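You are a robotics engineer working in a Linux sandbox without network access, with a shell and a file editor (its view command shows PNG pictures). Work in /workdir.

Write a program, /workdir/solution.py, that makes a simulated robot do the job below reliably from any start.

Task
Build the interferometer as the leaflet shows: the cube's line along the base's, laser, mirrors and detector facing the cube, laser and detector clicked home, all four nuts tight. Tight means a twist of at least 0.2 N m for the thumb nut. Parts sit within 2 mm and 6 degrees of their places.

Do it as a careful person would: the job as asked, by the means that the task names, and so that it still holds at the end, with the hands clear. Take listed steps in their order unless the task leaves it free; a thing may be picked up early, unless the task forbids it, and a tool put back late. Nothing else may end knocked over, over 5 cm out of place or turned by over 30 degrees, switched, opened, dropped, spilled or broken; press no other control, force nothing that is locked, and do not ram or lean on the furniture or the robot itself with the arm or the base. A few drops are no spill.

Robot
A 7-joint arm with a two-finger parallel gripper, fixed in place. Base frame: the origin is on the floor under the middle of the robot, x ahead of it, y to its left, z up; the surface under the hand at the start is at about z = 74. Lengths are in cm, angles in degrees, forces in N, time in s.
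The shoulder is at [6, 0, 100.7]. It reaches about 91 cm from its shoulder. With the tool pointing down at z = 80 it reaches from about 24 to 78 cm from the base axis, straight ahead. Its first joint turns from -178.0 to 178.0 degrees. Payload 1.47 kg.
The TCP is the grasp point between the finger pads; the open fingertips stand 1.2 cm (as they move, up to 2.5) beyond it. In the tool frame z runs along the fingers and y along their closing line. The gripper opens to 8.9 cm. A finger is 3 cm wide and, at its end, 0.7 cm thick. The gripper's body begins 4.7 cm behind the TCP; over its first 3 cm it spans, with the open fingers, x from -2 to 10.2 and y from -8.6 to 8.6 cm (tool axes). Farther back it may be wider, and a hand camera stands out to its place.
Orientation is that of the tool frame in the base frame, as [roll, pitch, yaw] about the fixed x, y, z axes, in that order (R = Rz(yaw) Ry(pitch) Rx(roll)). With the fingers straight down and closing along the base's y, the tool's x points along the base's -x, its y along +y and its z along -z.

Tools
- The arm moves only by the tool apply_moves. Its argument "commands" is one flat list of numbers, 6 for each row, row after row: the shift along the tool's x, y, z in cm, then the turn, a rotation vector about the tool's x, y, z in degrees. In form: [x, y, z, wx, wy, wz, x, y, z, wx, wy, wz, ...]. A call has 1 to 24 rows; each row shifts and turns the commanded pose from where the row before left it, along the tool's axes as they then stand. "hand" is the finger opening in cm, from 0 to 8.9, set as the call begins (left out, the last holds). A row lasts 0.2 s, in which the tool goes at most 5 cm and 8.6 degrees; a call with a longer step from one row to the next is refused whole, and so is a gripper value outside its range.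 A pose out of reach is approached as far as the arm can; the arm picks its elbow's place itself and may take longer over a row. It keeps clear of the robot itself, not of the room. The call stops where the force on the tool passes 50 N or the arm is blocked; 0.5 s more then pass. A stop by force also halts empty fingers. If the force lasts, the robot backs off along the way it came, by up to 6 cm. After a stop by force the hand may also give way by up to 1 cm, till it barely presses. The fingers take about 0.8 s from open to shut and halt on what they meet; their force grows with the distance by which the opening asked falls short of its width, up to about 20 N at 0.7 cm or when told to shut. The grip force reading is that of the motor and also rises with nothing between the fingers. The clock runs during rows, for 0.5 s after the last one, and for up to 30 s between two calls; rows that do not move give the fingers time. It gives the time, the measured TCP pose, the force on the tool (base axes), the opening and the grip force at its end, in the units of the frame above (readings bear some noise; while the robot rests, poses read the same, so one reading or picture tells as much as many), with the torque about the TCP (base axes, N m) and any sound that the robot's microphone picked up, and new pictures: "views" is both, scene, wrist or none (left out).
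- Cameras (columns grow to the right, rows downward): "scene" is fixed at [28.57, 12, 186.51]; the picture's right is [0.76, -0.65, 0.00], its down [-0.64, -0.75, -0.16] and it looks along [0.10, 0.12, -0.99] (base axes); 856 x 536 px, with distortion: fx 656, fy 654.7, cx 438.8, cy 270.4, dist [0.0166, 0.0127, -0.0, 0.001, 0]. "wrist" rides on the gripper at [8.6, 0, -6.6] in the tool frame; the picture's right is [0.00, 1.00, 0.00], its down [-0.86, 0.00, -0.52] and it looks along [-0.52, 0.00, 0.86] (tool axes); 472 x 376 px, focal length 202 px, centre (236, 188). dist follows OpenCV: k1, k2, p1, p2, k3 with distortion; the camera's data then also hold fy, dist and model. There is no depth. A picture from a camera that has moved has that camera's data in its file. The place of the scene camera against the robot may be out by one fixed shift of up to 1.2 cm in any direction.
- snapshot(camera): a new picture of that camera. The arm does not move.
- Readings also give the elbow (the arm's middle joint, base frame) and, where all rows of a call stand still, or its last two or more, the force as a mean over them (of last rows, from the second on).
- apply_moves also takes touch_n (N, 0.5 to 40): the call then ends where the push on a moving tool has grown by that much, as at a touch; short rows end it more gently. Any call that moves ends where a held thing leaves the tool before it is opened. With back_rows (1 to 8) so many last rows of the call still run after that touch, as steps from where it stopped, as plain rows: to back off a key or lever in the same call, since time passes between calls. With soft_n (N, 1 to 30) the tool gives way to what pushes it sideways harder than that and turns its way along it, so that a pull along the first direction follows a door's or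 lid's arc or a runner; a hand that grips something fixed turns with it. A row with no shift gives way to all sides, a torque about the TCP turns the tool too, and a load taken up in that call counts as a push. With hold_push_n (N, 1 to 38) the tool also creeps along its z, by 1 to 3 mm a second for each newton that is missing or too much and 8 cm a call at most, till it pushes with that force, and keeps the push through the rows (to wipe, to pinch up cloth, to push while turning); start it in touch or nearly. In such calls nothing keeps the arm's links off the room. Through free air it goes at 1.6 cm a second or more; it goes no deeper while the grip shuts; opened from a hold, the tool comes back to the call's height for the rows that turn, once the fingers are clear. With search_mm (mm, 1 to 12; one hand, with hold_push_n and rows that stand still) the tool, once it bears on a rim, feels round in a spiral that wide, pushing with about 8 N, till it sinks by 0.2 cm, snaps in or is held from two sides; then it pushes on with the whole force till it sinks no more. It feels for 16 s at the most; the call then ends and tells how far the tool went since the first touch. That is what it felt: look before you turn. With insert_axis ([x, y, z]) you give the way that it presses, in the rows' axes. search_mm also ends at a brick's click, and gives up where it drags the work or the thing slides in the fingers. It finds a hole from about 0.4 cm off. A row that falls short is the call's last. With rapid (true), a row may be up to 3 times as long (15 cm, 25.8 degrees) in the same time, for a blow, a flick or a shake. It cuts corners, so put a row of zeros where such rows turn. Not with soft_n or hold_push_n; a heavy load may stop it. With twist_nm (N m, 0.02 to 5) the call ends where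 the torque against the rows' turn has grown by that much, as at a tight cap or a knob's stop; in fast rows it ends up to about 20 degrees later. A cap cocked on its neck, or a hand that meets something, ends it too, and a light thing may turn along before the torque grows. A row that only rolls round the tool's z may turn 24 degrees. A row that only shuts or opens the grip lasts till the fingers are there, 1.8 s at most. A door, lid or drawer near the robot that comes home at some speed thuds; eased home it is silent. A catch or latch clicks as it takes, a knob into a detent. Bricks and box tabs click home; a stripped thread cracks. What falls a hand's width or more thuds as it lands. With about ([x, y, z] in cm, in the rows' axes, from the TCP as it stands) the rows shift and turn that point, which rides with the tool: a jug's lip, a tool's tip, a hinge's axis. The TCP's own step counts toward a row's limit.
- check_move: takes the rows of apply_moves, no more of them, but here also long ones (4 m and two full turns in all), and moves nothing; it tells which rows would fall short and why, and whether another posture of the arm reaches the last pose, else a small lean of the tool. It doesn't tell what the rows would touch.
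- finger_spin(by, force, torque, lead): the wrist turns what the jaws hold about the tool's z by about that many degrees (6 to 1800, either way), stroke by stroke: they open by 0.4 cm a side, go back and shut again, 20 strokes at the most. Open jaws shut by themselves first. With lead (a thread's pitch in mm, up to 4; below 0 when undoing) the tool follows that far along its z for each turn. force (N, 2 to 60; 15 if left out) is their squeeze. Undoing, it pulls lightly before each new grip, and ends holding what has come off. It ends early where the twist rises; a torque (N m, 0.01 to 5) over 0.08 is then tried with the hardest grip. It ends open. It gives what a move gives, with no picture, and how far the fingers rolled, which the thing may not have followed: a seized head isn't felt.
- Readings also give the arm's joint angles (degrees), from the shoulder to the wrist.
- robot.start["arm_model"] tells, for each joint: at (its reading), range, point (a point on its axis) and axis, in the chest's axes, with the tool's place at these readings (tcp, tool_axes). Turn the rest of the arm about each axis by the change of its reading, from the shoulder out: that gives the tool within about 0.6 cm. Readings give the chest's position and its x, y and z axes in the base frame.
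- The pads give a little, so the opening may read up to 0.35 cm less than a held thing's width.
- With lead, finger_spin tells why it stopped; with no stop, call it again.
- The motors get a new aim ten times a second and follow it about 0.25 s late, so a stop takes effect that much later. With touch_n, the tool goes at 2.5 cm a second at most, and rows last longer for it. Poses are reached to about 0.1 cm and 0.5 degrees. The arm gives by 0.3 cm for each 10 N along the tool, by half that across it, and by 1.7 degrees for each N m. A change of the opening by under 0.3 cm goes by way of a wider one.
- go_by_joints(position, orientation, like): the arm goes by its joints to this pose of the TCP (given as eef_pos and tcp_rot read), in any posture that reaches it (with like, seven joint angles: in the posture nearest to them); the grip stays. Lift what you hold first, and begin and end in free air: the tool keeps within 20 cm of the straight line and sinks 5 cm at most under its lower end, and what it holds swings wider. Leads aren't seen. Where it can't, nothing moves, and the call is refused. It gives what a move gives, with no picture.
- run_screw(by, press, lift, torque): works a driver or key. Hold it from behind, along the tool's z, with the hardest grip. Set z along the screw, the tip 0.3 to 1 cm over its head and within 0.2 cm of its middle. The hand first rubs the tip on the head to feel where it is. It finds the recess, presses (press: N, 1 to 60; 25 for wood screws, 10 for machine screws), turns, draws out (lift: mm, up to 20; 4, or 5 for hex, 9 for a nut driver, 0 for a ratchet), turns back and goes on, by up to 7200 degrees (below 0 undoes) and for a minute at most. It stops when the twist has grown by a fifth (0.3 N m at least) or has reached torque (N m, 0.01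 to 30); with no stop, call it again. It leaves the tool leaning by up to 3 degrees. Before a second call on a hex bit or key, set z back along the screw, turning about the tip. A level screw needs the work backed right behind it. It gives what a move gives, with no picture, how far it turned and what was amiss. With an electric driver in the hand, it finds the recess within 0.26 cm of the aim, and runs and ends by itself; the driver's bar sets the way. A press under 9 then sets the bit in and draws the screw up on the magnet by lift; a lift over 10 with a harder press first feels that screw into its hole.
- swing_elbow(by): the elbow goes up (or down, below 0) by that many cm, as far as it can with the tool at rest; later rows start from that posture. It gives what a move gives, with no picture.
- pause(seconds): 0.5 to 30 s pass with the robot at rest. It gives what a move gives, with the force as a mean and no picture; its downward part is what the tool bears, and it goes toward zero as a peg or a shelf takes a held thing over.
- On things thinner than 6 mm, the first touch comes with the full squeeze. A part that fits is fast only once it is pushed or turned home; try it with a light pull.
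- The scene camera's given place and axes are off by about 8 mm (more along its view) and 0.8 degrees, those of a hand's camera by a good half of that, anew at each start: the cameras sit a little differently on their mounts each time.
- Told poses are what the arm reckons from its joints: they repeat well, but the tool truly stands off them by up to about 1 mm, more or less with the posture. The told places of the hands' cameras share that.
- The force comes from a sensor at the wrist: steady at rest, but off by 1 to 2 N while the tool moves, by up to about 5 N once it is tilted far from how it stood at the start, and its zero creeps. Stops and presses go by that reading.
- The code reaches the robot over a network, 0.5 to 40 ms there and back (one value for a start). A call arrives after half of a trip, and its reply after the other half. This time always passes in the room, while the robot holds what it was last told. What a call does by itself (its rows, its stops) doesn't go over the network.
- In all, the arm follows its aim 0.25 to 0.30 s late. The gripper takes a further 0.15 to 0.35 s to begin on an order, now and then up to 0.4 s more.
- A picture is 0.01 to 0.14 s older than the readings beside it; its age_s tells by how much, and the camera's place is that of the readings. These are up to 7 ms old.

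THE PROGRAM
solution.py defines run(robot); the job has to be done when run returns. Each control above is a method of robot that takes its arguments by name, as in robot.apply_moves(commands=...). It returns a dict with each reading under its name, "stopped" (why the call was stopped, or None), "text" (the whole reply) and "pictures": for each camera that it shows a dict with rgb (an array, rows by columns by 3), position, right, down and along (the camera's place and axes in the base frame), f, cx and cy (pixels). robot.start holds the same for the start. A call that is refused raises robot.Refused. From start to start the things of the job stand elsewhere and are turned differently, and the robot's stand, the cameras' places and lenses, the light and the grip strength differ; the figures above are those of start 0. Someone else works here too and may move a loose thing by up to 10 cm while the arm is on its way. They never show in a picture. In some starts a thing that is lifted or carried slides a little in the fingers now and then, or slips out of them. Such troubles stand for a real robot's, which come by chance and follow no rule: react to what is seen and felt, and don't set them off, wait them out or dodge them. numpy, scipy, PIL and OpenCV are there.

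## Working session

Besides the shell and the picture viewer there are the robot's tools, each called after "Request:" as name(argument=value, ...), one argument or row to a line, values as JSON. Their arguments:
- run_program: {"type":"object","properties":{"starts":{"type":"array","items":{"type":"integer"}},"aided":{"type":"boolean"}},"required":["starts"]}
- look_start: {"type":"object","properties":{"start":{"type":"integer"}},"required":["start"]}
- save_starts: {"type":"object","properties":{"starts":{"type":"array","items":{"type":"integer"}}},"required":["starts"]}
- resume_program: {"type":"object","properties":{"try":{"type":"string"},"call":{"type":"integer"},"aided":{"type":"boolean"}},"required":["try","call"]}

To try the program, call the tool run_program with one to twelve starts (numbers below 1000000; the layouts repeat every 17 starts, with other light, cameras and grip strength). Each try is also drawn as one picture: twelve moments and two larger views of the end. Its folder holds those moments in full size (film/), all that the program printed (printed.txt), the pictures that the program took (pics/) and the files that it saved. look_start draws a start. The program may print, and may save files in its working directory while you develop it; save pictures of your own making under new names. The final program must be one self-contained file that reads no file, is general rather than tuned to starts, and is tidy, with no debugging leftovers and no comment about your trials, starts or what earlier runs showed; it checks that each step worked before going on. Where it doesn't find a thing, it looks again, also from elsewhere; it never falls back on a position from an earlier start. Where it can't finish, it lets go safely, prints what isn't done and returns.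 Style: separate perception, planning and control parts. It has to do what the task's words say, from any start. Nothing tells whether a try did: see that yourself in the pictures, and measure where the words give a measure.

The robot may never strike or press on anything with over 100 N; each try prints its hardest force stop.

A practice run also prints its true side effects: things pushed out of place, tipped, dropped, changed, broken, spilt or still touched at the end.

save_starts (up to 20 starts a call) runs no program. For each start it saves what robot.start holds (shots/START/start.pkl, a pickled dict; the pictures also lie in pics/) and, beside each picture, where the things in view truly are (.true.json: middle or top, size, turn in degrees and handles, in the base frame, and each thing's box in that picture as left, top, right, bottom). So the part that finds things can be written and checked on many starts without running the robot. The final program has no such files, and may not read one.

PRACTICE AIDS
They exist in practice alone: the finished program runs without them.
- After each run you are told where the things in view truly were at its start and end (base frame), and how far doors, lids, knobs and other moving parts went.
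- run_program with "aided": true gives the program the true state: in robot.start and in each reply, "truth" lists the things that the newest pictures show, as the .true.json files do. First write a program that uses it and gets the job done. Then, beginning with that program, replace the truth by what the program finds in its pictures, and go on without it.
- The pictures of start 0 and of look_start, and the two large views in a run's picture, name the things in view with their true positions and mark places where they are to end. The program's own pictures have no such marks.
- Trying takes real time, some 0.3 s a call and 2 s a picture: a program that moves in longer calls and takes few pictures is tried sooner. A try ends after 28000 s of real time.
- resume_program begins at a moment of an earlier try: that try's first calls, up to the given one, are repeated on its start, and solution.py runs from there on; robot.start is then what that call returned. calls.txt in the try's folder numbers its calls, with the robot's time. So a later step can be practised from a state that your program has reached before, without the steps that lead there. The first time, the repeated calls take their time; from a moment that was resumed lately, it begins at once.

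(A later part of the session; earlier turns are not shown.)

View /workdir/runs/002_start1/pics/000_scene.png

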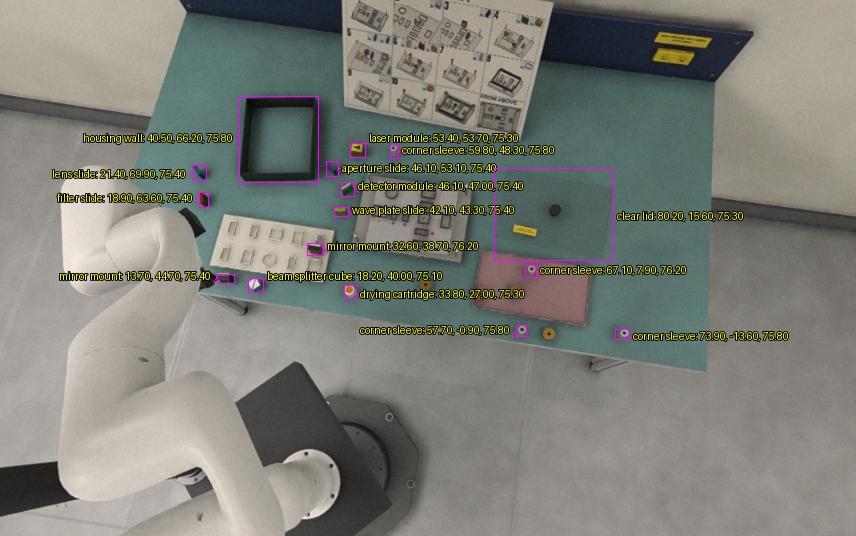

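```bash
cd /workdir; mkdir -p w; cat > w/sheet.py <<'E'
import pickle, numpy as np, cv2, json
ims=[]
for s in range(17):
    d=pickle.load(open(f'shots/{s}/start.pkl','rb'))
    p=d['pictures']['scene']
    im=p['rgb'][:,:,::-1].copy()
    cv2.imwrite(f'w/sc{s}.png',im)
    cv2.putText(im,str(s),(10,30),0,1,(0,0,255),2)
    ims.append(im)
    print(s,d['eef_pos'],d['tcp_rot'],p['position'],p['along'],p['f'],p['rgb'].shape, d['pictures']['wrist']['f'],d['pictures']['wrist']['rgb'].shape,d['chest position'])
for k in range(0,17,4):
    g=ims[k:k+4]
    while len(g)<4: g.append(np.zeros_like(ims[0]))
    cv2.imwrite(f'w/sheet{k//4}.png',np.vstack([np.hstack(g[:2]),np.hstack(g[2:])]))
for s in range(17):
    t=json.load(open(f'shots/{s}/pics/000_scene.true.json'))
    print(s)
    for x in t['things']: print('   ',x['name'],x['centre'],x['size'],x['yaw'],x['tilt'],x['foot_top_z'],{k:v for k,v in x.items() if k not in ('name','centre','size','yaw','tilt','foot_top_z','box')})
E
python3 w/sheet.py
```

```text
0 [49.96, -2.2, 103.38] [-179.9, 0.0, -180.0] [ 28.57  12.   186.51] [ 0.1021  0.1192 -0.9876] 656.0 (536, 856, 3) 202.4 (376, 472, 3) [0.0, -0.01, 100.69]
1 [15.45, 40.17, 99.32] [180.0, 0.0, -180.0] [ 33.04  -6.41 186.59] [ 0.1674  0.2306 -0.9585] 538.6 (536, 856, 3) 202.4 (376, 472, 3) [0.01, -0.01, 100.7]
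2 [6.29, 51.59, 108.47] [179.9, 0.0, -179.9] [ 42.17 -43.02 157.65] [ 0.0059  0.7164 -0.6976] 614.3 (536, 856, 3) 202.4 (376, 472, 3) [-0.0, -0.01, 100.72]
3 [38.94, -36.52, 104.57] [180.0, -0.1, -180.0] [  9.48   7.43 190.  ] [ 0.315  -0.1355 -0.9394] 688.3 (536, 856, 3) 202.4 (376, 472, 3) [0.01, 0.0, 100.69]
4 [28.54, -24.8, 102.27] [180.0, -0.1, -180.0] [ 17.48   6.99 182.08] [ 0.3453 -0.04   -0.9376] 640.0 (536, 856, 3) 202.4 (376, 472, 3) [-0.0, 0.0, 100.7]
5 [26.52, 29.73, 101.03] [179.8, 0.0, 180.0] [ 34.01 -11.52 220.74] [ 0.0266  0.2842 -0.9584] 724.1 (536, 856, 3) 202.4 (376, 472, 3) [0.01, -0.03, 100.7]
6 [44.12, -29.49, 99.43] [-180.0, 0.1, 179.8] [ 26.61  10.83 184.36] [ 0.1343 -0.1367 -0.9815] 471.7 (536, 856, 3) 202.4 (376, 472, 3) [-0.01, 0.01, 100.72]
7 [6.68, 41.81, 98.57] [180.0, 0.0, -180.0] [ 57.32 -70.02 176.8 ] [-0.0717  0.7332 -0.6762] 724.1 (536, 856, 3) 202.4 (376, 472, 3) [0.01, -0.0, 100.72]
8 [32.72, 38.31, 102.8] [-180.0, 0.1, 180.0] [  1.8  -90.44 144.73] [ 0.352   0.7178 -0.6007] 597.6 (536, 856, 3) 202.4 (376, 472, 3) [0.01, -0.0, 100.7]
9 [45.36, 27.56, 100.18] [-180.0, 0.0, -180.0] [ 50.28 -31.73 213.1 ] [-0.0128  0.3438 -0.939 ] 697.7 (536, 856, 3) 202.4 (376, 472, 3) [-0.0, 0.0, 100.69]
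10 [14.08, 41.93, 103.47] [-179.9, 0.0, 180.0] [  5.36  15.67 216.68] [ 0.2579  0.1517 -0.9542] 724.1 (536, 856, 3) 202.4 (376, 472, 3) [0.0, -0.01, 100.69]
11 [38.28, 26.03, 107.64] [180.0, 0.0, -179.9] [ 53.42 -47.54 160.59] [-0.1172  0.6354 -0.7633] 589.2 (536, 856, 3) 202.4 (376, 472, 3) [0.01, -0.01, 100.69]
12 [4.98, 35.51, 102.57] [-180.0, 0.0, -180.0] [ 59.57 -45.58 153.19] [-0.1444  0.6699 -0.7282] 533.1 (536, 856, 3) 202.4 (376, 472, 3) [0.0, -0.01, 100.71]
13 [41.8, -1.19, 101.43] [-179.9, 0.1, 180.0] [  5.66 -13.25 214.75] [ 0.2386  0.2587 -0.936 ] 724.1 (536, 856, 3) 202.4 (376, 472, 3) [0.0, 0.01, 100.72]
14 [42.95, 28.66, 104.18] [-180.0, 0.0, 180.0] [ 12.53  18.57 185.49] [ 0.1707  0.1185 -0.9782] 565.4 (536, 856, 3) 202.4 (376, 472, 3) [0.01, 0.01, 100.7]
15 [29.59, 22.97, 99.53] [-179.9, -0.1, -180.0] [ 36.68 -22.4  212.69] [-0.0451  0.345  -0.9375] 724.1 (536, 856, 3) 202.4 (376, 472, 3) [0.0, 0.02, 100.7]
16 [37.27, 9.47, 108.99] [-180.0, 0.0, -179.9] [  2.44  -7.49 220.98] [ 0.2496  0.2413 -0.9378] 724.1 (536, 856, 3) 202.4 (376, 472, 3) [-0.01, -0.01, 100.71]
0
    beam splitter cube [22.3, 58.4, 75.1] [2.0, 2.0, 2.2] 139.0 0 [74.0, 76.2] {}
    aperture slide [8.1, 54.6, 75.4] [0.8, 2.4, 2.8] 159.0 0 [74.0, 76.8] {}
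    lens slide [15.3, 36.9, 75.4] [0.8, 2.4, 2.8] -31.0 0 [74.0, 76.8] {}
    mirror mount [35.1, 34.1, 74.9] [1.8, 2.6, 2.8] -10.0 80 [73.6, 76.1] {}
    mirror mount [17.9, 33.5, 74.9] [1.8, 2.6, 2.8] -135.0 80 [73.6, 76.1] {}
    wave plate slide [26.2, 42.4, 76.2] [0.8, 2.4, 2.8] -16.0 0 [74.8, 77.6] {}
    filter slide [34.6, 41.4, 74.4] [0.8, 2.4, 2.8] -169.0 90 [74.0, 74.8] {}
    drying cartridge [24.6, 50.1, 75.1] [2.2, 2.2, 2.6] -45.0 91 [73.8, 76.3] {}
    housing wall [37.5, 53.0, 75.8] [19.2, 15.8, 3.6] -50.0 0 [74.0, 77.6] {}
    clear lid [73.0, 14.3, 75.3] [24.0, 17.0, 2.7] -49.0 0 [74.0, 76.7] {}
    corner sleeve [32.3, 24.5, 75.8] [1.6, 1.6, 3.6] -38.0 0 [74.0, 77.6] {}
    corner sleeve [63.1, 35.8, 75.8] [1.6, 1.6, 3.6] 38.0 0 [74.0, 77.6] {}
    corner sleeve [55.4, 3.7, 76.2] [1.6, 1.6, 3.6] -71.0 0 [74.4, 78.0] {}
    corner sleeve [69.7, -13.7, 75.8] [1.6, 1.6, 3.6] -172.0 0 [74.0, 77.6] {}
    laser module [20.8, 44.9, 76.1] [2.8, 2.0, 2.6] -142.0 0 [74.8, 77.4] {}
    detector module [39.5, 22.5, 75.4] [2.6, 1.0, 2.8] -83.0 0 [74.0, 76.8] {}
1
    beam splitter cube [18.2, 40.0, 75.1] [2.0, 2.0, 2.2] 178.0 0 [74.0, 76.2] {}
    aperture slide [46.1, 53.1, 75.4] [0.8, 2.4, 2.8] -173.0 0 [74.0, 76.8] {}
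    lens slide [21.4, 69.9, 75.4] [0.8, 2.4, 2.8] 177.0 0 [74.0, 76.8] {}
    mirror mount [32.6, 38.7, 76.2] [1.8, 2.6, 2.8] -137.0 0 [74.8, 77.6] {}
    mirror mount [13.7, 44.7, 75.4] [1.8, 2.6, 2.8] -126.0 0 [74.0, 76.8] {}
    wave plate slide [42.1, 43.3, 75.4] [0.8, 2.4, 2.8] -127.0 0 [74.0, 76.8] {}
    filter slide [18.9, 63.6, 75.4] [0.8, 2.4, 2.8] 153.0 0 [74.0, 76.8] {}
    drying cartridge [33.8, 27.0, 75.3] [2.2, 2.2, 2.6] 10.0 0 [74.0, 76.6] {}
    housing wall [40.5, 66.2, 75.8] [19.2, 15.8, 3.6] -125.0 0 [74.0, 77.6] {}
    clear lid [80.2, 15.6, 75.3] [24.0, 17.0, 2.7] -49.0 0 [74.0, 76.7] {}
    corner sleeve [59.8, 48.3, 75.8] [1.6, 1.6, 3.6] 160.0 0 [74.0, 77.6] {}
    corner sleeve [57.7, -0.9, 75.8] [1.6, 1.6, 3.6] 31.0 0 [74.0, 77.6] {}
    corner sleeve [73.9, -13.6, 75.8] [1.6, 1.6, 3.6] -40.0 0 [74.0, 77.6] {}
    corner sleeve [67.1, 7.9, 76.2] [1.6, 1.6, 3.6] -176.0 0 [74.4, 78.0] {}
    laser module [53.4, 53.7, 75.3] [2.8, 2.0, 2.6] 138.0 0 [74.0, 76.6] {}
    detector module [46.1, 47.0, 75.4] [2.6, 1.0, 2.8] 0.0 0 [74.0, 76.8] {}
2
    beam splitter cube [4.5, 72.3, 75.1] [2.0, 2.0, 2.2] 140.0 0 [74.0, 76.2] {}
    aperture slide [19.7, 75.5, 75.4] [0.8, 2.4, 2.8] -93.0 0 [74.0, 76.8] {}
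    lens slide [-3.6, 64.4, 75.4] [0.8, 2.4, 2.8] -154.0 0 [74.0, 76.8] {}
    mirror mount [-4.2, 55.8, 75.4] [1.8, 2.6, 2.8] 75.0 0 [74.0, 76.8] {}
    mirror mount [8.9, 42.1, 75.4] [1.8, 2.6, 2.8] -60.0 0 [74.0, 76.8] {}
    wave plate slide [10.6, 60.7, 76.2] [0.8, 2.4, 2.8] -134.0 0 [74.8, 77.6] {}
    filter slide [19.9, 37.1, 75.4] [0.8, 2.4, 2.8] 116.0 0 [74.0, 76.8] {}
    drying cartridge [-8.9, 61.9, 75.3] [2.2, 2.2, 2.6] -116.0 0 [74.0, 76.6] {}
    housing wall [31.5, 63.6, 75.8] [19.2, 15.8, 3.6] 40.0 0 [74.0, 77.6] {}
    clear lid [76.8, 18.3, 75.3] [24.0, 17.0, 2.7] -54.0 0 [74.0, 76.7] {}
    corner sleeve [33.2, 21.4, 75.8] [1.6, 1.6, 3.6] 74.0 0 [74.0, 77.6] {}
    corner sleeve [27.6, 24.5, 75.8] [1.6, 1.6, 3.6] -164.0 0 [74.0, 77.6] {}
    corner sleeve [46.8, 4.1, 75.8] [1.6, 1.6, 3.6] -113.0 0 [74.0, 77.6] {}
    corner sleeve [53.8, 30.3, 75.8] [1.6, 1.6, 3.6] 121.0 0 [74.0, 77.6] {}
    laser module [22.6, 30.6, 75.3] [2.8, 2.0, 2.6] 97.0 0 [74.0, 76.6] {}
    detector module [25.3, 75.7, 75.4] [2.6, 1.0, 2.8] 114.0 0 [74.0, 76.8] {}
3
    beam splitter cube [28.2, 0.9, 75.1] [2.0, 2.0, 2.2] 8.0 0 [74.0, 76.2] {}
    aperture slide [52.6, 8.2, 75.4] [0.8, 2.4, 2.8] -160.0 0 [74.0, 76.8] {}
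    lens slide [47.4, 7.3, 75.4] [0.8, 2.4, 2.8] 10.0 0 [74.0, 76.8] {}
    mirror mount [25.7, 19.4, 75.4] [1.8, 2.6, 2.8] 102.0 0 [74.0, 76.8] {}
    mirror mount [58.2, -13.7, 75.4] [1.8, 2.6, 2.8] 29.0 0 [74.0, 76.8] {}
    wave plate slide [32.7, -18.2, 75.4] [0.8, 2.4, 2.8] 103.0 0 [74.0, 76.8] {}
    filter slide [26.4, 29.6, 75.4] [0.8, 2.4, 2.8] 3.0 0 [74.0, 76.8] {}
    drying cartridge [31.5, 11.9, 76.1] [2.2, 2.2, 2.6] 144.0 0 [74.8, 77.4] {}
    housing wall [61.9, 24.6, 75.8] [19.2, 15.8, 3.6] -22.0 0 [74.0, 77.6] {}
    clear lid [51.8, -40.5, 75.3] [24.0, 17.0, 2.7] -94.0 0 [74.0, 76.7] {}
    corner sleeve [34.3, -1.7, 75.8] [1.6, 1.6, 3.6] -85.0 0 [74.0, 77.6] {}
    corner sleeve [30.5, -33.5, 76.2] [1.6, 1.6, 3.6] -23.0 0 [74.4, 78.0] {}
    corner sleeve [31.6, -13.4, 75.8] [1.6, 1.6, 3.6] 161.0 0 [74.0, 77.6] {}
    corner sleeve [26.5, -21.4, 75.8] [1.6, 1.6, 3.6] -152.0 0 [74.0, 77.6] {}
    laser module [34.1, -6.7, 75.3] [2.8, 2.0, 2.6] -14.0 0 [74.0, 76.6] {}
    detector module [31.7, 7.4, 76.2] [2.6, 1.0, 2.8] 1.0 0 [74.8, 77.6] {}
4
    beam splitter cube [45.1, 12.5, 75.1] [2.0, 2.0, 2.2] 125.0 0 [74.0, 76.2] {}
    aperture slide [39.8, 23.3, 75.4] [0.8, 2.4, 2.8] -11.0 0 [74.0, 76.8] {}
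    lens slide [39.7, 35.7, 75.4] [0.8, 2.4, 2.8] 135.0 0 [74.0, 76.8] {}
    mirror mount [60.1, 26.1, 74.9] [1.8, 2.6, 2.8] 70.0 80 [73.6, 76.1] {}
    mirror mount [45.4, 6.3, 75.4] [1.8, 2.6, 2.8] 131.0 0 [74.0, 76.8] {}
    wave plate slide [58.4, 48.9, 75.4] [0.8, 2.4, 2.8] 90.0 0 [74.0, 76.8] {}
    filter slide [45.5, 49.2, 75.4] [0.8, 2.4, 2.8] 4.0 0 [74.0, 76.8] {}
    drying cartridge [41.8, 20.9, 75.1] [2.2, 2.2, 2.6] 84.0 91 [73.8, 76.3] {}
    housing wall [81.4, 30.7, 75.8] [19.2, 15.8, 3.6] 3.0 0 [74.0, 77.6] {}
    clear lid [68.6, -26.6, 75.3] [24.0, 17.0, 2.7] -91.0 0 [74.0, 76.7] {}
    corner sleeve [47.5, -6.9, 75.8] [1.6, 1.6, 3.6] 67.0 0 [74.0, 77.6] {}
    corner sleeve [73.6, 2.3, 75.8] [1.6, 1.6, 3.6] 34.0 0 [74.0, 77.6] {}
    corner sleeve [50.8, -32.5, 76.2] [1.6, 1.6, 3.6] -121.0 0 [74.4, 78.0] {}
    corner sleeve [63.0, -45.3, 75.8] [1.6, 1.6, 3.6] -83.0 0 [74.0, 77.6] {}
    laser module [52.3, 49.0, 75.3] [2.8, 2.0, 2.6] -132.0 0 [74.0, 76.6] {}
    detector module [73.7, 7.4, 75.4] [2.6, 1.0, 2.8] 37.0 0 [74.0, 76.8] {}
5
    beam splitter cube [13.4, 35.8, 75.1] [2.0, 2.0, 2.2] -65.0 0 [74.0, 76.2] {}
    aperture slide [9.8, 63.7, 75.4] [0.8, 2.4, 2.8] -101.0 0 [74.0, 76.8] {}
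    lens slide [35.7, 41.6, 75.2] [0.8, 2.4, 2.8] -55.0 90 [74.0, 76.4] {}
    mirror mount [17.4, 67.6, 75.4] [1.8, 2.6, 2.8] -75.0 0 [74.0, 76.8] {}
    mirror mount [33.7, 26.6, 75.4] [1.8, 2.6, 2.8] 23.0 0 [74.0, 76.8] {}
    wave plate slide [29.7, 32.5, 74.4] [0.8, 2.4, 2.8] -47.0 90 [74.0, 74.8] {}
    filter slide [7.2, 54.3, 75.4] [0.8, 2.4, 2.8] -110.0 0 [74.0, 76.8] {}
    drying cartridge [27.1, 28.0, 75.3] [2.2, 2.2, 2.6] 152.0 0 [74.0, 76.6] {}
    housing wall [32.4, 62.8, 75.8] [19.2, 15.8, 3.6] 130.0 0 [74.0, 77.6] {}
    clear lid [71.1, 16.6, 75.3] [24.0, 17.0, 2.7] -45.0 0 [74.0, 76.7] {}
    corner sleeve [51.3, 6.0, 76.2] [1.6, 1.6, 3.6] -56.0 0 [74.4, 78.0] {}
    corner sleeve [42.2, 19.3, 75.8] [1.6, 1.6, 3.6] -140.0 0 [74.0, 77.6] {}
    corner sleeve [48.7, 8.5, 76.2] [1.6, 1.6, 3.6] -13.0 0 [74.4, 78.0] {}
    corner sleeve [55.6, -6.3, 75.8] [1.6, 1.6, 3.6] 40.0 0 [74.0, 77.6] {}
    laser module [38.3, 23.3, 75.3] [2.8, 2.0, 2.6] 150.0 0 [74.0, 76.6] {}
    detector module [33.4, 20.8, 75.4] [2.6, 1.0, 2.8] 138.0 0 [74.0, 76.8] {}
6
    beam splitter cube [36.3, 25.9, 75.1] [2.0, 2.0, 2.2] -129.0 0 [74.0, 76.2] {}
    aperture slide [39.7, 5.0, 75.4] [0.8, 2.4, 2.8] -68.0 0 [74.0, 76.8] {}
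    lens slide [53.7, 38.6, 75.4] [0.8, 2.4, 2.8] -138.0 0 [74.0, 76.8] {}
    mirror mount [40.8, 14.2, 74.9] [1.8, 2.6, 2.8] -10.0 80 [73.6, 76.1] {}
    mirror mount [71.7, 3.9, 75.4] [1.8, 2.6, 2.8] 66.0 0 [74.0, 76.8] {}
    wave plate slide [43.5, -5.2, 75.4] [0.8, 2.4, 2.8] -102.0 0 [74.0, 76.8] {}
    filter slide [40.3, 31.2, 76.2] [0.8, 2.4, 2.8] -166.0 0 [74.8, 77.6] {}
    drying cartridge [54.0, 31.1, 75.1] [2.2, 2.2, 2.6] 98.0 91 [73.8, 76.3] {}
    housing wall [65.1, 29.6, 75.8] [19.2, 15.8, 3.6] -85.0 0 [74.0, 77.6] {}
    clear lid [66.4, -30.0, 75.3] [24.0, 17.0, 2.7] 85.0 0 [74.0, 76.7] {}
    corner sleeve [35.4, -25.7, 75.8] [1.6, 1.6, 3.6] -140.0 0 [74.0, 77.6] {}
    corner sleeve [44.0, 4.6, 75.8] [1.6, 1.6, 3.6] 179.0 0 [74.0, 77.6] {}
    corner sleeve [53.1, -47.3, 75.8] [1.6, 1.6, 3.6] -163.0 0 [74.0, 77.6] {}
    corner sleeve [53.0, -34.9, 75.8] [1.6, 1.6, 3.6] 129.0 0 [74.0, 77.6] {}
    laser module [45.0, 46.5, 75.3] [2.8, 2.0, 2.6] 158.0 0 [74.0, 76.6] {}
    detector module [52.4, 20.9, 75.8] [2.6, 1.0, 2.8] -172.0 21 [74.0, 77.6] {}
7
    beam splitter cube [11.2, 69.9, 75.1] [2.0, 2.0, 2.2] 112.0 0 [74.0, 76.2] {}
    aperture slide [38.0, 28.5, 75.4] [0.8, 2.4, 2.8] -71.0 0 [74.0, 76.8] {}
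    lens slide [13.7, 63.9, 75.4] [0.8, 2.4, 2.8] 176.0 0 [74.0, 76.8] {}
    mirror mount [29.7, 66.2, 75.4] [1.8, 2.6, 2.8] -74.0 0 [74.0, 76.8] {}
    mirror mount [28.4, 48.6, 76.2] [1.8, 2.6, 2.8] -25.0 0 [74.8, 77.6] {}
    wave plate slide [42.6, 31.8, 75.4] [0.8, 2.4, 2.8] -154.0 0 [74.0, 76.8] {}
    filter slide [9.6, 56.4, 75.4] [0.8, 2.4, 2.8] -86.0 0 [74.0, 76.8] {}
    drying cartridge [19.8, 45.9, 75.3] [2.2, 2.2, 2.6] -54.0 0 [74.0, 76.6] {}
    housing wall [44.2, 72.9, 75.8] [19.2, 15.8, 3.6] -157.0 0 [74.0, 77.6] {}
    clear lid [76.6, 23.7, 75.3] [24.0, 17.0, 2.7] -47.0 0 [74.0, 76.7] {}
    corner sleeve [46.9, 18.5, 75.8] [1.6, 1.6, 3.6] -131.0 0 [74.0, 77.6] {}
    corner sleeve [48.4, 24.7, 75.8] [1.6, 1.6, 3.6] 177.0 0 [74.0, 77.6] {}
    corner sleeve [50.6, 17.1, 75.8] [1.6, 1.6, 3.6] 125.0 0 [74.0, 77.6] {}
    corner sleeve [60.8, 21.5, 76.2] [1.6, 1.6, 3.6] 82.0 0 [74.4, 78.0] {}
    laser module [23.5, 41.6, 75.3] [2.8, 2.0, 2.6] -5.0 0 [74.0, 76.6] {}
    detector module [28.2, 37.1, 75.4] [2.6, 1.0, 2.8] 4.0 0 [74.0, 76.8] {}
8
    beam splitter cube [27.7, 34.6, 75.1] [2.0, 2.0, 2.2] 75.0 0 [74.0, 76.2] {}
    aperture slide [24.7, 23.7, 75.4] [0.8, 2.4, 2.8] -22.0 0 [74.0, 76.8] {}
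    lens slide [26.6, 19.1, 75.4] [0.8, 2.4, 2.8] 157.0 0 [74.0, 76.8] {}
    mirror mount [37.8, 38.5, 75.4] [1.8, 2.6, 2.8] -163.0 0 [74.0, 76.8] {}
    mirror mount [62.0, 0.0, 75.4] [1.8, 2.6, 2.8] -9.0 0 [74.0, 76.8] {}
    wave plate slide [29.8, -2.9, 75.4] [0.8, 2.4, 2.8] 177.0 0 [74.0, 76.8] {}
    filter slide [26.6, 27.9, 74.4] [0.8, 2.4, 2.8] 18.0 90 [74.0, 74.8] {}
    drying cartridge [31.9, 2.2, 75.3] [2.2, 2.2, 2.6] 122.0 0 [74.0, 76.6] {}
    housing wall [61.8, 27.0, 75.8] [19.2, 15.8, 3.6] 69.0 0 [74.0, 77.6] {}
    clear lid [57.3, -46.2, 75.3] [24.0, 17.0, 2.7] 1.0 0 [74.0, 76.7] {}
    corner sleeve [40.0, -46.1, 76.2] [1.6, 1.6, 3.6] -112.0 0 [74.4, 78.0] {}
    corner sleeve [36.3, -48.9, 76.2] [1.6, 1.6, 3.6] 167.0 0 [74.4, 78.0] {}
    corner sleeve [28.0, -22.4, 75.8] [1.6, 1.6, 3.6] -24.0 0 [74.0, 77.6] {}
    corner sleeve [30.0, -15.3, 75.8] [1.6, 1.6, 3.6] -114.0 0 [74.0, 77.6] {}
    laser module [33.7, -7.3, 75.3] [2.8, 2.0, 2.6] 136.0 0 [74.0, 76.6] {}
    detector module [27.2, 2.3, 75.4] [2.6, 1.0, 2.8] -40.0 0 [74.0, 76.8] {}
9
    beam splitter cube [39.4, 32.8, 75.1] [2.0, 2.0, 2.2] -2.0 0 [74.0, 76.2] {}
    aperture slide [35.3, 18.6, 75.4] [0.8, 2.4, 2.8] 104.0 0 [74.0, 76.8] {}
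    lens slide [33.0, 34.8, 74.4] [0.8, 2.4, 2.8] 63.0 90 [74.0, 74.8] {}
    mirror mount [29.6, 22.3, 75.4] [1.8, 2.6, 2.8] -43.0 0 [74.0, 76.8] {}
    mirror mount [21.3, 26.6, 76.2] [1.8, 2.6, 2.8] -128.0 0 [74.8, 77.6] {}
    filter slide [31.4, 15.5, 75.4] [0.8, 2.4, 2.8] 27.0 0 [74.0, 76.8] {}
    housing wall [38.1, 50.7, 75.8] [19.2, 15.8, 3.6] -40.0 0 [74.0, 77.6] {}
    clear lid [78.9, 8.1, 75.3] [24.0, 17.0, 2.7] -47.0 0 [74.0, 76.7] {}
    corner sleeve [76.9, -18.0, 75.8] [1.6, 1.6, 3.6] 105.0 0 [74.0, 77.6] {}
    corner sleeve [69.1, -6.8, 76.2] [1.6, 1.6, 3.6] -176.0 0 [74.4, 78.0] {}
    corner sleeve [44.0, 12.1, 75.8] [1.6, 1.6, 3.6] 14.0 0 [74.0, 77.6] {}
    corner sleeve [55.6, -12.4, 75.8] [1.6, 1.6, 3.6] -146.0 0 [74.0, 77.6] {}
    laser module [38.1, 12.2, 75.3] [2.8, 2.0, 2.6] -111.0 0 [74.0, 76.6] {}
    thumb nut [44.7, 5.4, 74.7] [2.5, 2.5, 1.4] -35.0 0 [74.0, 75.4] {}
    thumb nut [69.5, -21.2, 74.7] [2.5, 2.5, 1.4] 7.0 0 [74.0, 75.4] {}
    thumb nut [51.9, -1.6, 75.1] [2.5, 2.5, 1.4] -138.0 0 [74.4, 75.8] {}
10
    beam splitter cube [34.5, 27.6, 75.1] [2.0, 2.0, 2.2] 65.0 0 [74.0, 76.2] {}
    aperture slide [1.4, 52.6, 74.4] [0.8, 2.4, 2.8] -139.0 90 [74.0, 74.8] {}
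    lens slide [46.1, 54.6, 75.4] [0.8, 2.4, 2.8] 151.0 0 [74.0, 76.8] {}
    mirror mount [9.7, 40.8, 75.4] [1.8, 2.6, 2.8] 130.0 0 [74.0, 76.8] {}
    mirror mount [22.8, 34.2, 75.4] [1.8, 2.6, 2.8] 34.0 0 [74.0, 76.8] {}
    wave plate slide [39.4, 16.6, 75.4] [0.8, 2.4, 2.8] 30.0 0 [74.0, 76.8] {}
    filter slide [0.3, 58.3, 75.4] [0.8, 2.4, 2.8] -7.0 0 [74.0, 76.8] {}
    drying cartridge [34.0, 15.5, 75.3] [2.2, 2.2, 2.6] -173.0 0 [74.0, 76.6] {}
    housing wall [28.1, 64.4, 75.8] [19.2, 15.8, 3.6] -52.0 0 [74.0, 77.6] {}
    clear lid [71.5, 18.7, 75.3] [24.0, 17.0, 2.7] -45.0 0 [74.0, 76.7] {}
    corner sleeve [61.1, 37.8, 75.8] [1.6, 1.6, 3.6] 136.0 0 [74.0, 77.6] {}
    corner sleeve [53.8, -5.5, 75.8] [1.6, 1.6, 3.6] -70.0 0 [74.0, 77.6] {}
    corner sleeve [41.1, 21.4, 75.8] [1.6, 1.6, 3.6] -123.0 0 [74.0, 77.6] {}
    corner sleeve [60.1, 28.1, 75.8] [1.6, 1.6, 3.6] -63.0 0 [74.0, 77.6] {}
    laser module [28.2, 32.0, 75.3] [2.8, 2.0, 2.6] -123.0 0 [74.0, 76.6] {}
    detector module [18.7, 74.6, 75.4] [2.6, 1.0, 2.8] -41.0 0 [74.0, 76.8] {}
11
    beam splitter cube [13.3, 45.6, 75.1] [2.0, 2.0, 2.2] 102.0 0 [74.0, 76.2] {}
    aperture slide [40.3, 42.6, 74.4] [0.8, 2.4, 2.8] 158.0 90 [74.0, 74.8] {}
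    lens slide [35.8, 25.7, 75.4] [0.8, 2.4, 2.8] 38.0 0 [74.0, 76.8] {}
    mirror mount [33.3, 31.1, 75.4] [1.8, 2.6, 2.8] 178.0 0 [74.0, 76.8] {}
    mirror mount [69.5, 40.3, 75.4] [1.8, 2.6, 2.8] -125.0 0 [74.0, 76.8] {}
    wave plate slide [41.4, 15.6, 75.4] [0.8, 2.4, 2.8] 53.0 0 [74.0, 76.8] {}
    filter slide [43.2, 54.1, 75.4] [0.8, 2.4, 2.8] -70.0 0 [74.0, 76.8] {}
    drying cartridge [38.2, 28.4, 75.3] [2.2, 2.2, 2.6] 125.0 0 [74.0, 76.6] {}
    housing wall [29.1, 65.4, 75.8] [19.2, 15.8, 3.6] -54.0 0 [74.0, 77.6] {}
    clear lid [85.1, 21.4, 75.3] [24.0, 17.0, 2.7] -129.0 0 [74.0, 76.7] {}
    corner sleeve [50.7, 16.6, 75.8] [1.6, 1.6, 3.6] 163.0 0 [74.0, 77.6] {}
    corner sleeve [75.2, -11.1, 75.8] [1.6, 1.6, 3.6] 163.0 0 [74.0, 77.6] {}
    corner sleeve [62.6, -7.2, 75.8] [1.6, 1.6, 3.6] -21.0 0 [74.0, 77.6] {}
    corner sleeve [72.0, 6.1, 76.2] [1.6, 1.6, 3.6] -27.0 0 [74.4, 78.0] {}
    laser module [38.1, 22.5, 75.3] [2.8, 2.0, 2.6] -136.0 0 [74.0, 76.6] {}
    detector module [48.1, 48.5, 75.4] [2.6, 1.0, 2.8] 105.0 0 [74.0, 76.8] {}
12
    beam splitter cube [20.8, 44.4, 75.9] [2.0, 2.0, 2.2] 120.0 0 [74.8, 77.0] {}
    aperture slide [29.3, 29.4, 75.4] [0.8, 2.4, 2.8] -22.0 0 [74.0, 76.8] {}
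    lens slide [45.2, 51.2, 75.4] [0.8, 2.4, 2.8] -33.0 0 [74.0, 76.8] {}
    mirror mount [28.7, 22.8, 75.4] [1.8, 2.6, 2.8] 128.0 0 [74.0, 76.8] {}
    mirror mount [31.4, 43.3, 74.9] [1.8, 2.6, 2.8] -83.0 90 [74.0, 75.8] {}
    wave plate slide [11.0, 40.3, 75.4] [0.8, 2.4, 2.8] 82.0 0 [74.0, 76.8] {}
    filter slide [20.0, 27.8, 75.4] [0.8, 2.4, 2.8] 58.0 0 [74.0, 76.8] {}
    drying cartridge [6.6, 62.1, 75.3] [2.2, 2.2, 2.6] -37.0 0 [74.0, 76.6] {}
    housing wall [31.8, 56.6, 75.8] [19.2, 15.8, 3.6] -45.0 0 [74.0, 77.6] {}
    clear lid [86.2, 18.5, 75.3] [24.0, 17.0, 2.7] 56.0 0 [74.0, 76.7] {}
    corner sleeve [64.2, 29.4, 75.8] [1.6, 1.6, 3.6] -139.0 0 [74.0, 77.6] {}
    corner sleeve [42.3, 18.7, 75.8] [1.6, 1.6, 3.6] -30.0 0 [74.0, 77.6] {}
    corner sleeve [69.8, 24.9, 75.8] [1.6, 1.6, 3.6] 20.0 0 [74.0, 77.6] {}
    corner sleeve [59.1, 10.4, 76.2] [1.6, 1.6, 3.6] -53.0 0 [74.4, 78.0] {}
    laser module [17.7, 31.9, 75.3] [2.8, 2.0, 2.6] 76.0 0 [74.0, 76.6] {}
    detector module [23.1, 40.3, 76.2] [2.6, 1.0, 2.8] -70.0 0 [74.8, 77.6] {}
13
    beam splitter cube [29.4, 25.9, 75.1] [2.0, 2.0, 2.2] -117.0 0 [74.0, 76.2] {}
    aperture slide [27.1, 66.2, 75.4] [0.8, 2.4, 2.8] -23.0 0 [74.0, 76.8] {}
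    lens slide [23.9, 22.2, 75.4] [0.8, 2.4, 2.8] -90.0 0 [74.0, 76.8] {}
    mirror mount [-2.6, 48.6, 75.4] [1.8, 2.6, 2.8] 109.0 0 [74.0, 76.8] {}
    mirror mount [31.2, 16.3, 75.4] [1.8, 2.6, 2.8] -105.0 0 [74.0, 76.8] {}
    wave plate slide [7.3, 60.9, 75.4] [0.8, 2.4, 2.8] 32.0 0 [74.0, 76.8] {}
    filter slide [21.5, 25.9, 75.4] [0.8, 2.4, 2.8] -180.0 0 [74.0, 76.8] {}
    drying cartridge [23.5, 63.2, 75.3] [2.2, 2.2, 2.6] 0.0 0 [74.0, 76.6] {}
    housing wall [30.7, 49.6, 75.8] [19.2, 15.8, 3.6] 137.0 0 [74.0, 77.6] {}
    clear lid [70.6, 12.6, 75.3] [24.0, 17.0, 2.7] -41.0 0 [74.0, 76.7] {}
    corner sleeve [62.1, -13.8, 75.8] [1.6, 1.6, 3.6] -102.0 0 [74.0, 77.6] {}
    corner sleeve [49.4, 10.1, 76.2] [1.6, 1.6, 3.6] 17.0 0 [74.4, 78.0] {}
    corner sleeve [40.2, 8.3, 75.8] [1.6, 1.6, 3.6] -18.0 0 [74.0, 77.6] {}
    corner sleeve [72.9, -7.3, 75.8] [1.6, 1.6, 3.6] 36.0 0 [74.0, 77.6] {}
    laser module [4.2, 40.0, 75.3] [2.8, 2.0, 2.6] 179.0 0 [74.0, 76.6] {}
    detector module [17.5, 34.5, 76.2] [2.6, 1.0, 2.8] -50.0 0 [74.8, 77.6] {}
14
    beam splitter cube [-0.5, 57.0, 75.1] [2.0, 2.0, 2.2] 133.0 0 [74.0, 76.2] {}
    aperture slide [31.1, 20.7, 75.4] [0.8, 2.4, 2.8] 42.0 0 [74.0, 76.8] {}
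    lens slide [40.1, 48.9, 75.4] [0.8, 2.4, 2.8] -79.0 0 [74.0, 76.8] {}
    mirror mount [18.1, 29.1, 75.4] [1.8, 2.6, 2.8] -148.0 0 [74.0, 76.8] {}
    mirror mount [24.4, 27.8, 75.4] [1.8, 2.6, 2.8] 12.0 0 [74.0, 76.8] {}
    wave plate slide [6.2, 56.4, 76.2] [0.8, 2.4, 2.8] 108.0 0 [74.8, 77.6] {}
    filter slide [25.1, 38.6, 74.4] [0.8, 2.4, 2.8] 48.0 90 [74.0, 74.8] {}
    drying cartridge [16.9, 70.0, 75.3] [2.2, 2.2, 2.6] 133.0 0 [74.0, 76.6] {}
    housing wall [28.1, 61.3, 75.8] [19.2, 15.8, 3.6] -47.0 0 [74.0, 77.6] {}
    clear lid [63.0, 19.2, 75.3] [24.0, 17.0, 2.7] -45.0 0 [74.0, 76.7] {}
    corner sleeve [27.9, 23.9, 75.8] [1.6, 1.6, 3.6] -15.0 0 [74.0, 77.6] {}
    corner sleeve [40.4, 15.5, 75.8] [1.6, 1.6, 3.6] -48.0 0 [74.0, 77.6] {}
    corner sleeve [36.1, 19.2, 75.8] [1.6, 1.6, 3.6] -15.0 0 [74.0, 77.6] {}
    corner sleeve [59.7, -4.5, 76.2] [1.6, 1.6, 3.6] -173.0 0 [74.4, 78.0] {}
    laser module [47.6, 44.6, 75.3] [2.8, 2.0, 2.6] -42.0 0 [74.0, 76.6] {}
    detector module [6.4, 38.8, 75.4] [2.6, 1.0, 2.8] -19.0 0 [74.0, 76.8] {}
15
    beam splitter cube [11.1, 31.1, 75.1] [2.0, 2.0, 2.2] -104.0 0 [74.0, 76.2] {}
    aperture slide [4.1, 67.3, 75.4] [0.8, 2.4, 2.8] -122.0 0 [74.0, 76.8] {}
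    lens slide [20.0, 24.3, 75.4] [0.8, 2.4, 2.8] 29.0 0 [74.0, 76.8] {}
    mirror mount [33.7, 20.5, 75.4] [1.8, 2.6, 2.8] -39.0 0 [74.0, 76.8] {}
    mirror mount [3.8, 40.6, 74.9] [1.8, 2.6, 2.8] -130.0 80 [73.6, 76.1] {}
    wave plate slide [29.9, 23.3, 75.4] [0.8, 2.4, 2.8] 122.0 0 [74.0, 76.8] {}
    filter slide [12.9, 68.2, 75.4] [0.8, 2.4, 2.8] -6.0 0 [74.0, 76.8] {}
    drying cartridge [17.2, 27.9, 75.3] [2.2, 2.2, 2.6] 104.0 0 [74.0, 76.6] {}
    housing wall [24.9, 55.8, 75.8] [19.2, 15.8, 3.6] -49.0 0 [74.0, 77.6] {}
    clear lid [75.2, 15.4, 75.3] [24.0, 17.0, 2.7] -130.0 0 [74.0, 76.7] {}
    corner sleeve [55.4, 36.5, 75.8] [1.6, 1.6, 3.6] -13.0 0 [74.0, 77.6] {}
    corner sleeve [63.7, 0.0, 76.2] [1.6, 1.6, 3.6] 95.0 0 [74.4, 78.0] {}
    corner sleeve [39.2, 16.5, 75.8] [1.6, 1.6, 3.6] 79.0 0 [74.0, 77.6] {}
    corner sleeve [51.2, -7.9, 75.8] [1.6, 1.6, 3.6] -24.0 0 [74.0, 77.6] {}
    laser module [34.5, 14.8, 75.3] [2.8, 2.0, 2.6] 42.0 0 [74.0, 76.6] {}
    detector module [5.8, 62.4, 75.4] [2.6, 1.0, 2.8] -16.0 0 [74.0, 76.8] {}
16
    beam splitter cube [31.9, 20.7, 75.1] [2.0, 2.0, 2.2] -40.0 0 [74.0, 76.2] {}
    aperture slide [6.0, 64.8, 75.4] [0.8, 2.4, 2.8] 30.0 0 [74.0, 76.8] {}
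    lens slide [11.5, 38.0, 75.4] [0.8, 2.4, 2.8] -77.0 0 [74.0, 76.8] {}
    mirror mount [5.7, 46.6, 74.9] [1.8, 2.6, 2.8] -114.0 90 [74.0, 75.8] {}
    mirror mount [18.7, 30.8, 75.4] [1.8, 2.6, 2.8] -52.0 0 [74.0, 76.8] {}
    wave plate slide [36.9, 48.2, 75.4] [0.8, 2.4, 2.8] -85.0 0 [74.0, 76.8] {}
    filter slide [31.5, 38.2, 75.4] [0.8, 2.4, 2.8] 129.0 0 [74.0, 76.8] {}
    drying cartridge [28.6, 23.4, 75.3] [2.2, 2.2, 2.6] -132.0 0 [74.0, 76.6] {}
    housing wall [36.6, 72.3, 75.8] [19.2, 15.8, 3.6] -4.0 0 [74.0, 77.6] {}
    clear lid [72.9, 17.3, 75.3] [24.0, 17.0, 2.7] -41.0 0 [74.0, 76.7] {}
    corner sleeve [65.2, -13.8, 75.8] [1.6, 1.6, 3.6] -45.0 0 [74.0, 77.6] {}
    corner sleeve [56.9, -6.1, 75.8] [1.6, 1.6, 3.6] 35.0 0 [74.0, 77.6] {}
    corner sleeve [67.0, 0.2, 76.2] [1.6, 1.6, 3.6] -175.0 0 [74.4, 78.0] {}
    corner sleeve [51.5, 5.6, 76.2] [1.6, 1.6, 3.6] 157.0 0 [74.4, 78.0] {}
    laser module [9.2, 55.3, 75.8] [2.8, 2.0, 2.6] -90.0 19 [74.0, 77.6] {}
    detector module [17.2, 34.5, 75.4] [2.6, 1.0, 2.8] 56.0 0 [74.0, 76.8] {}
```

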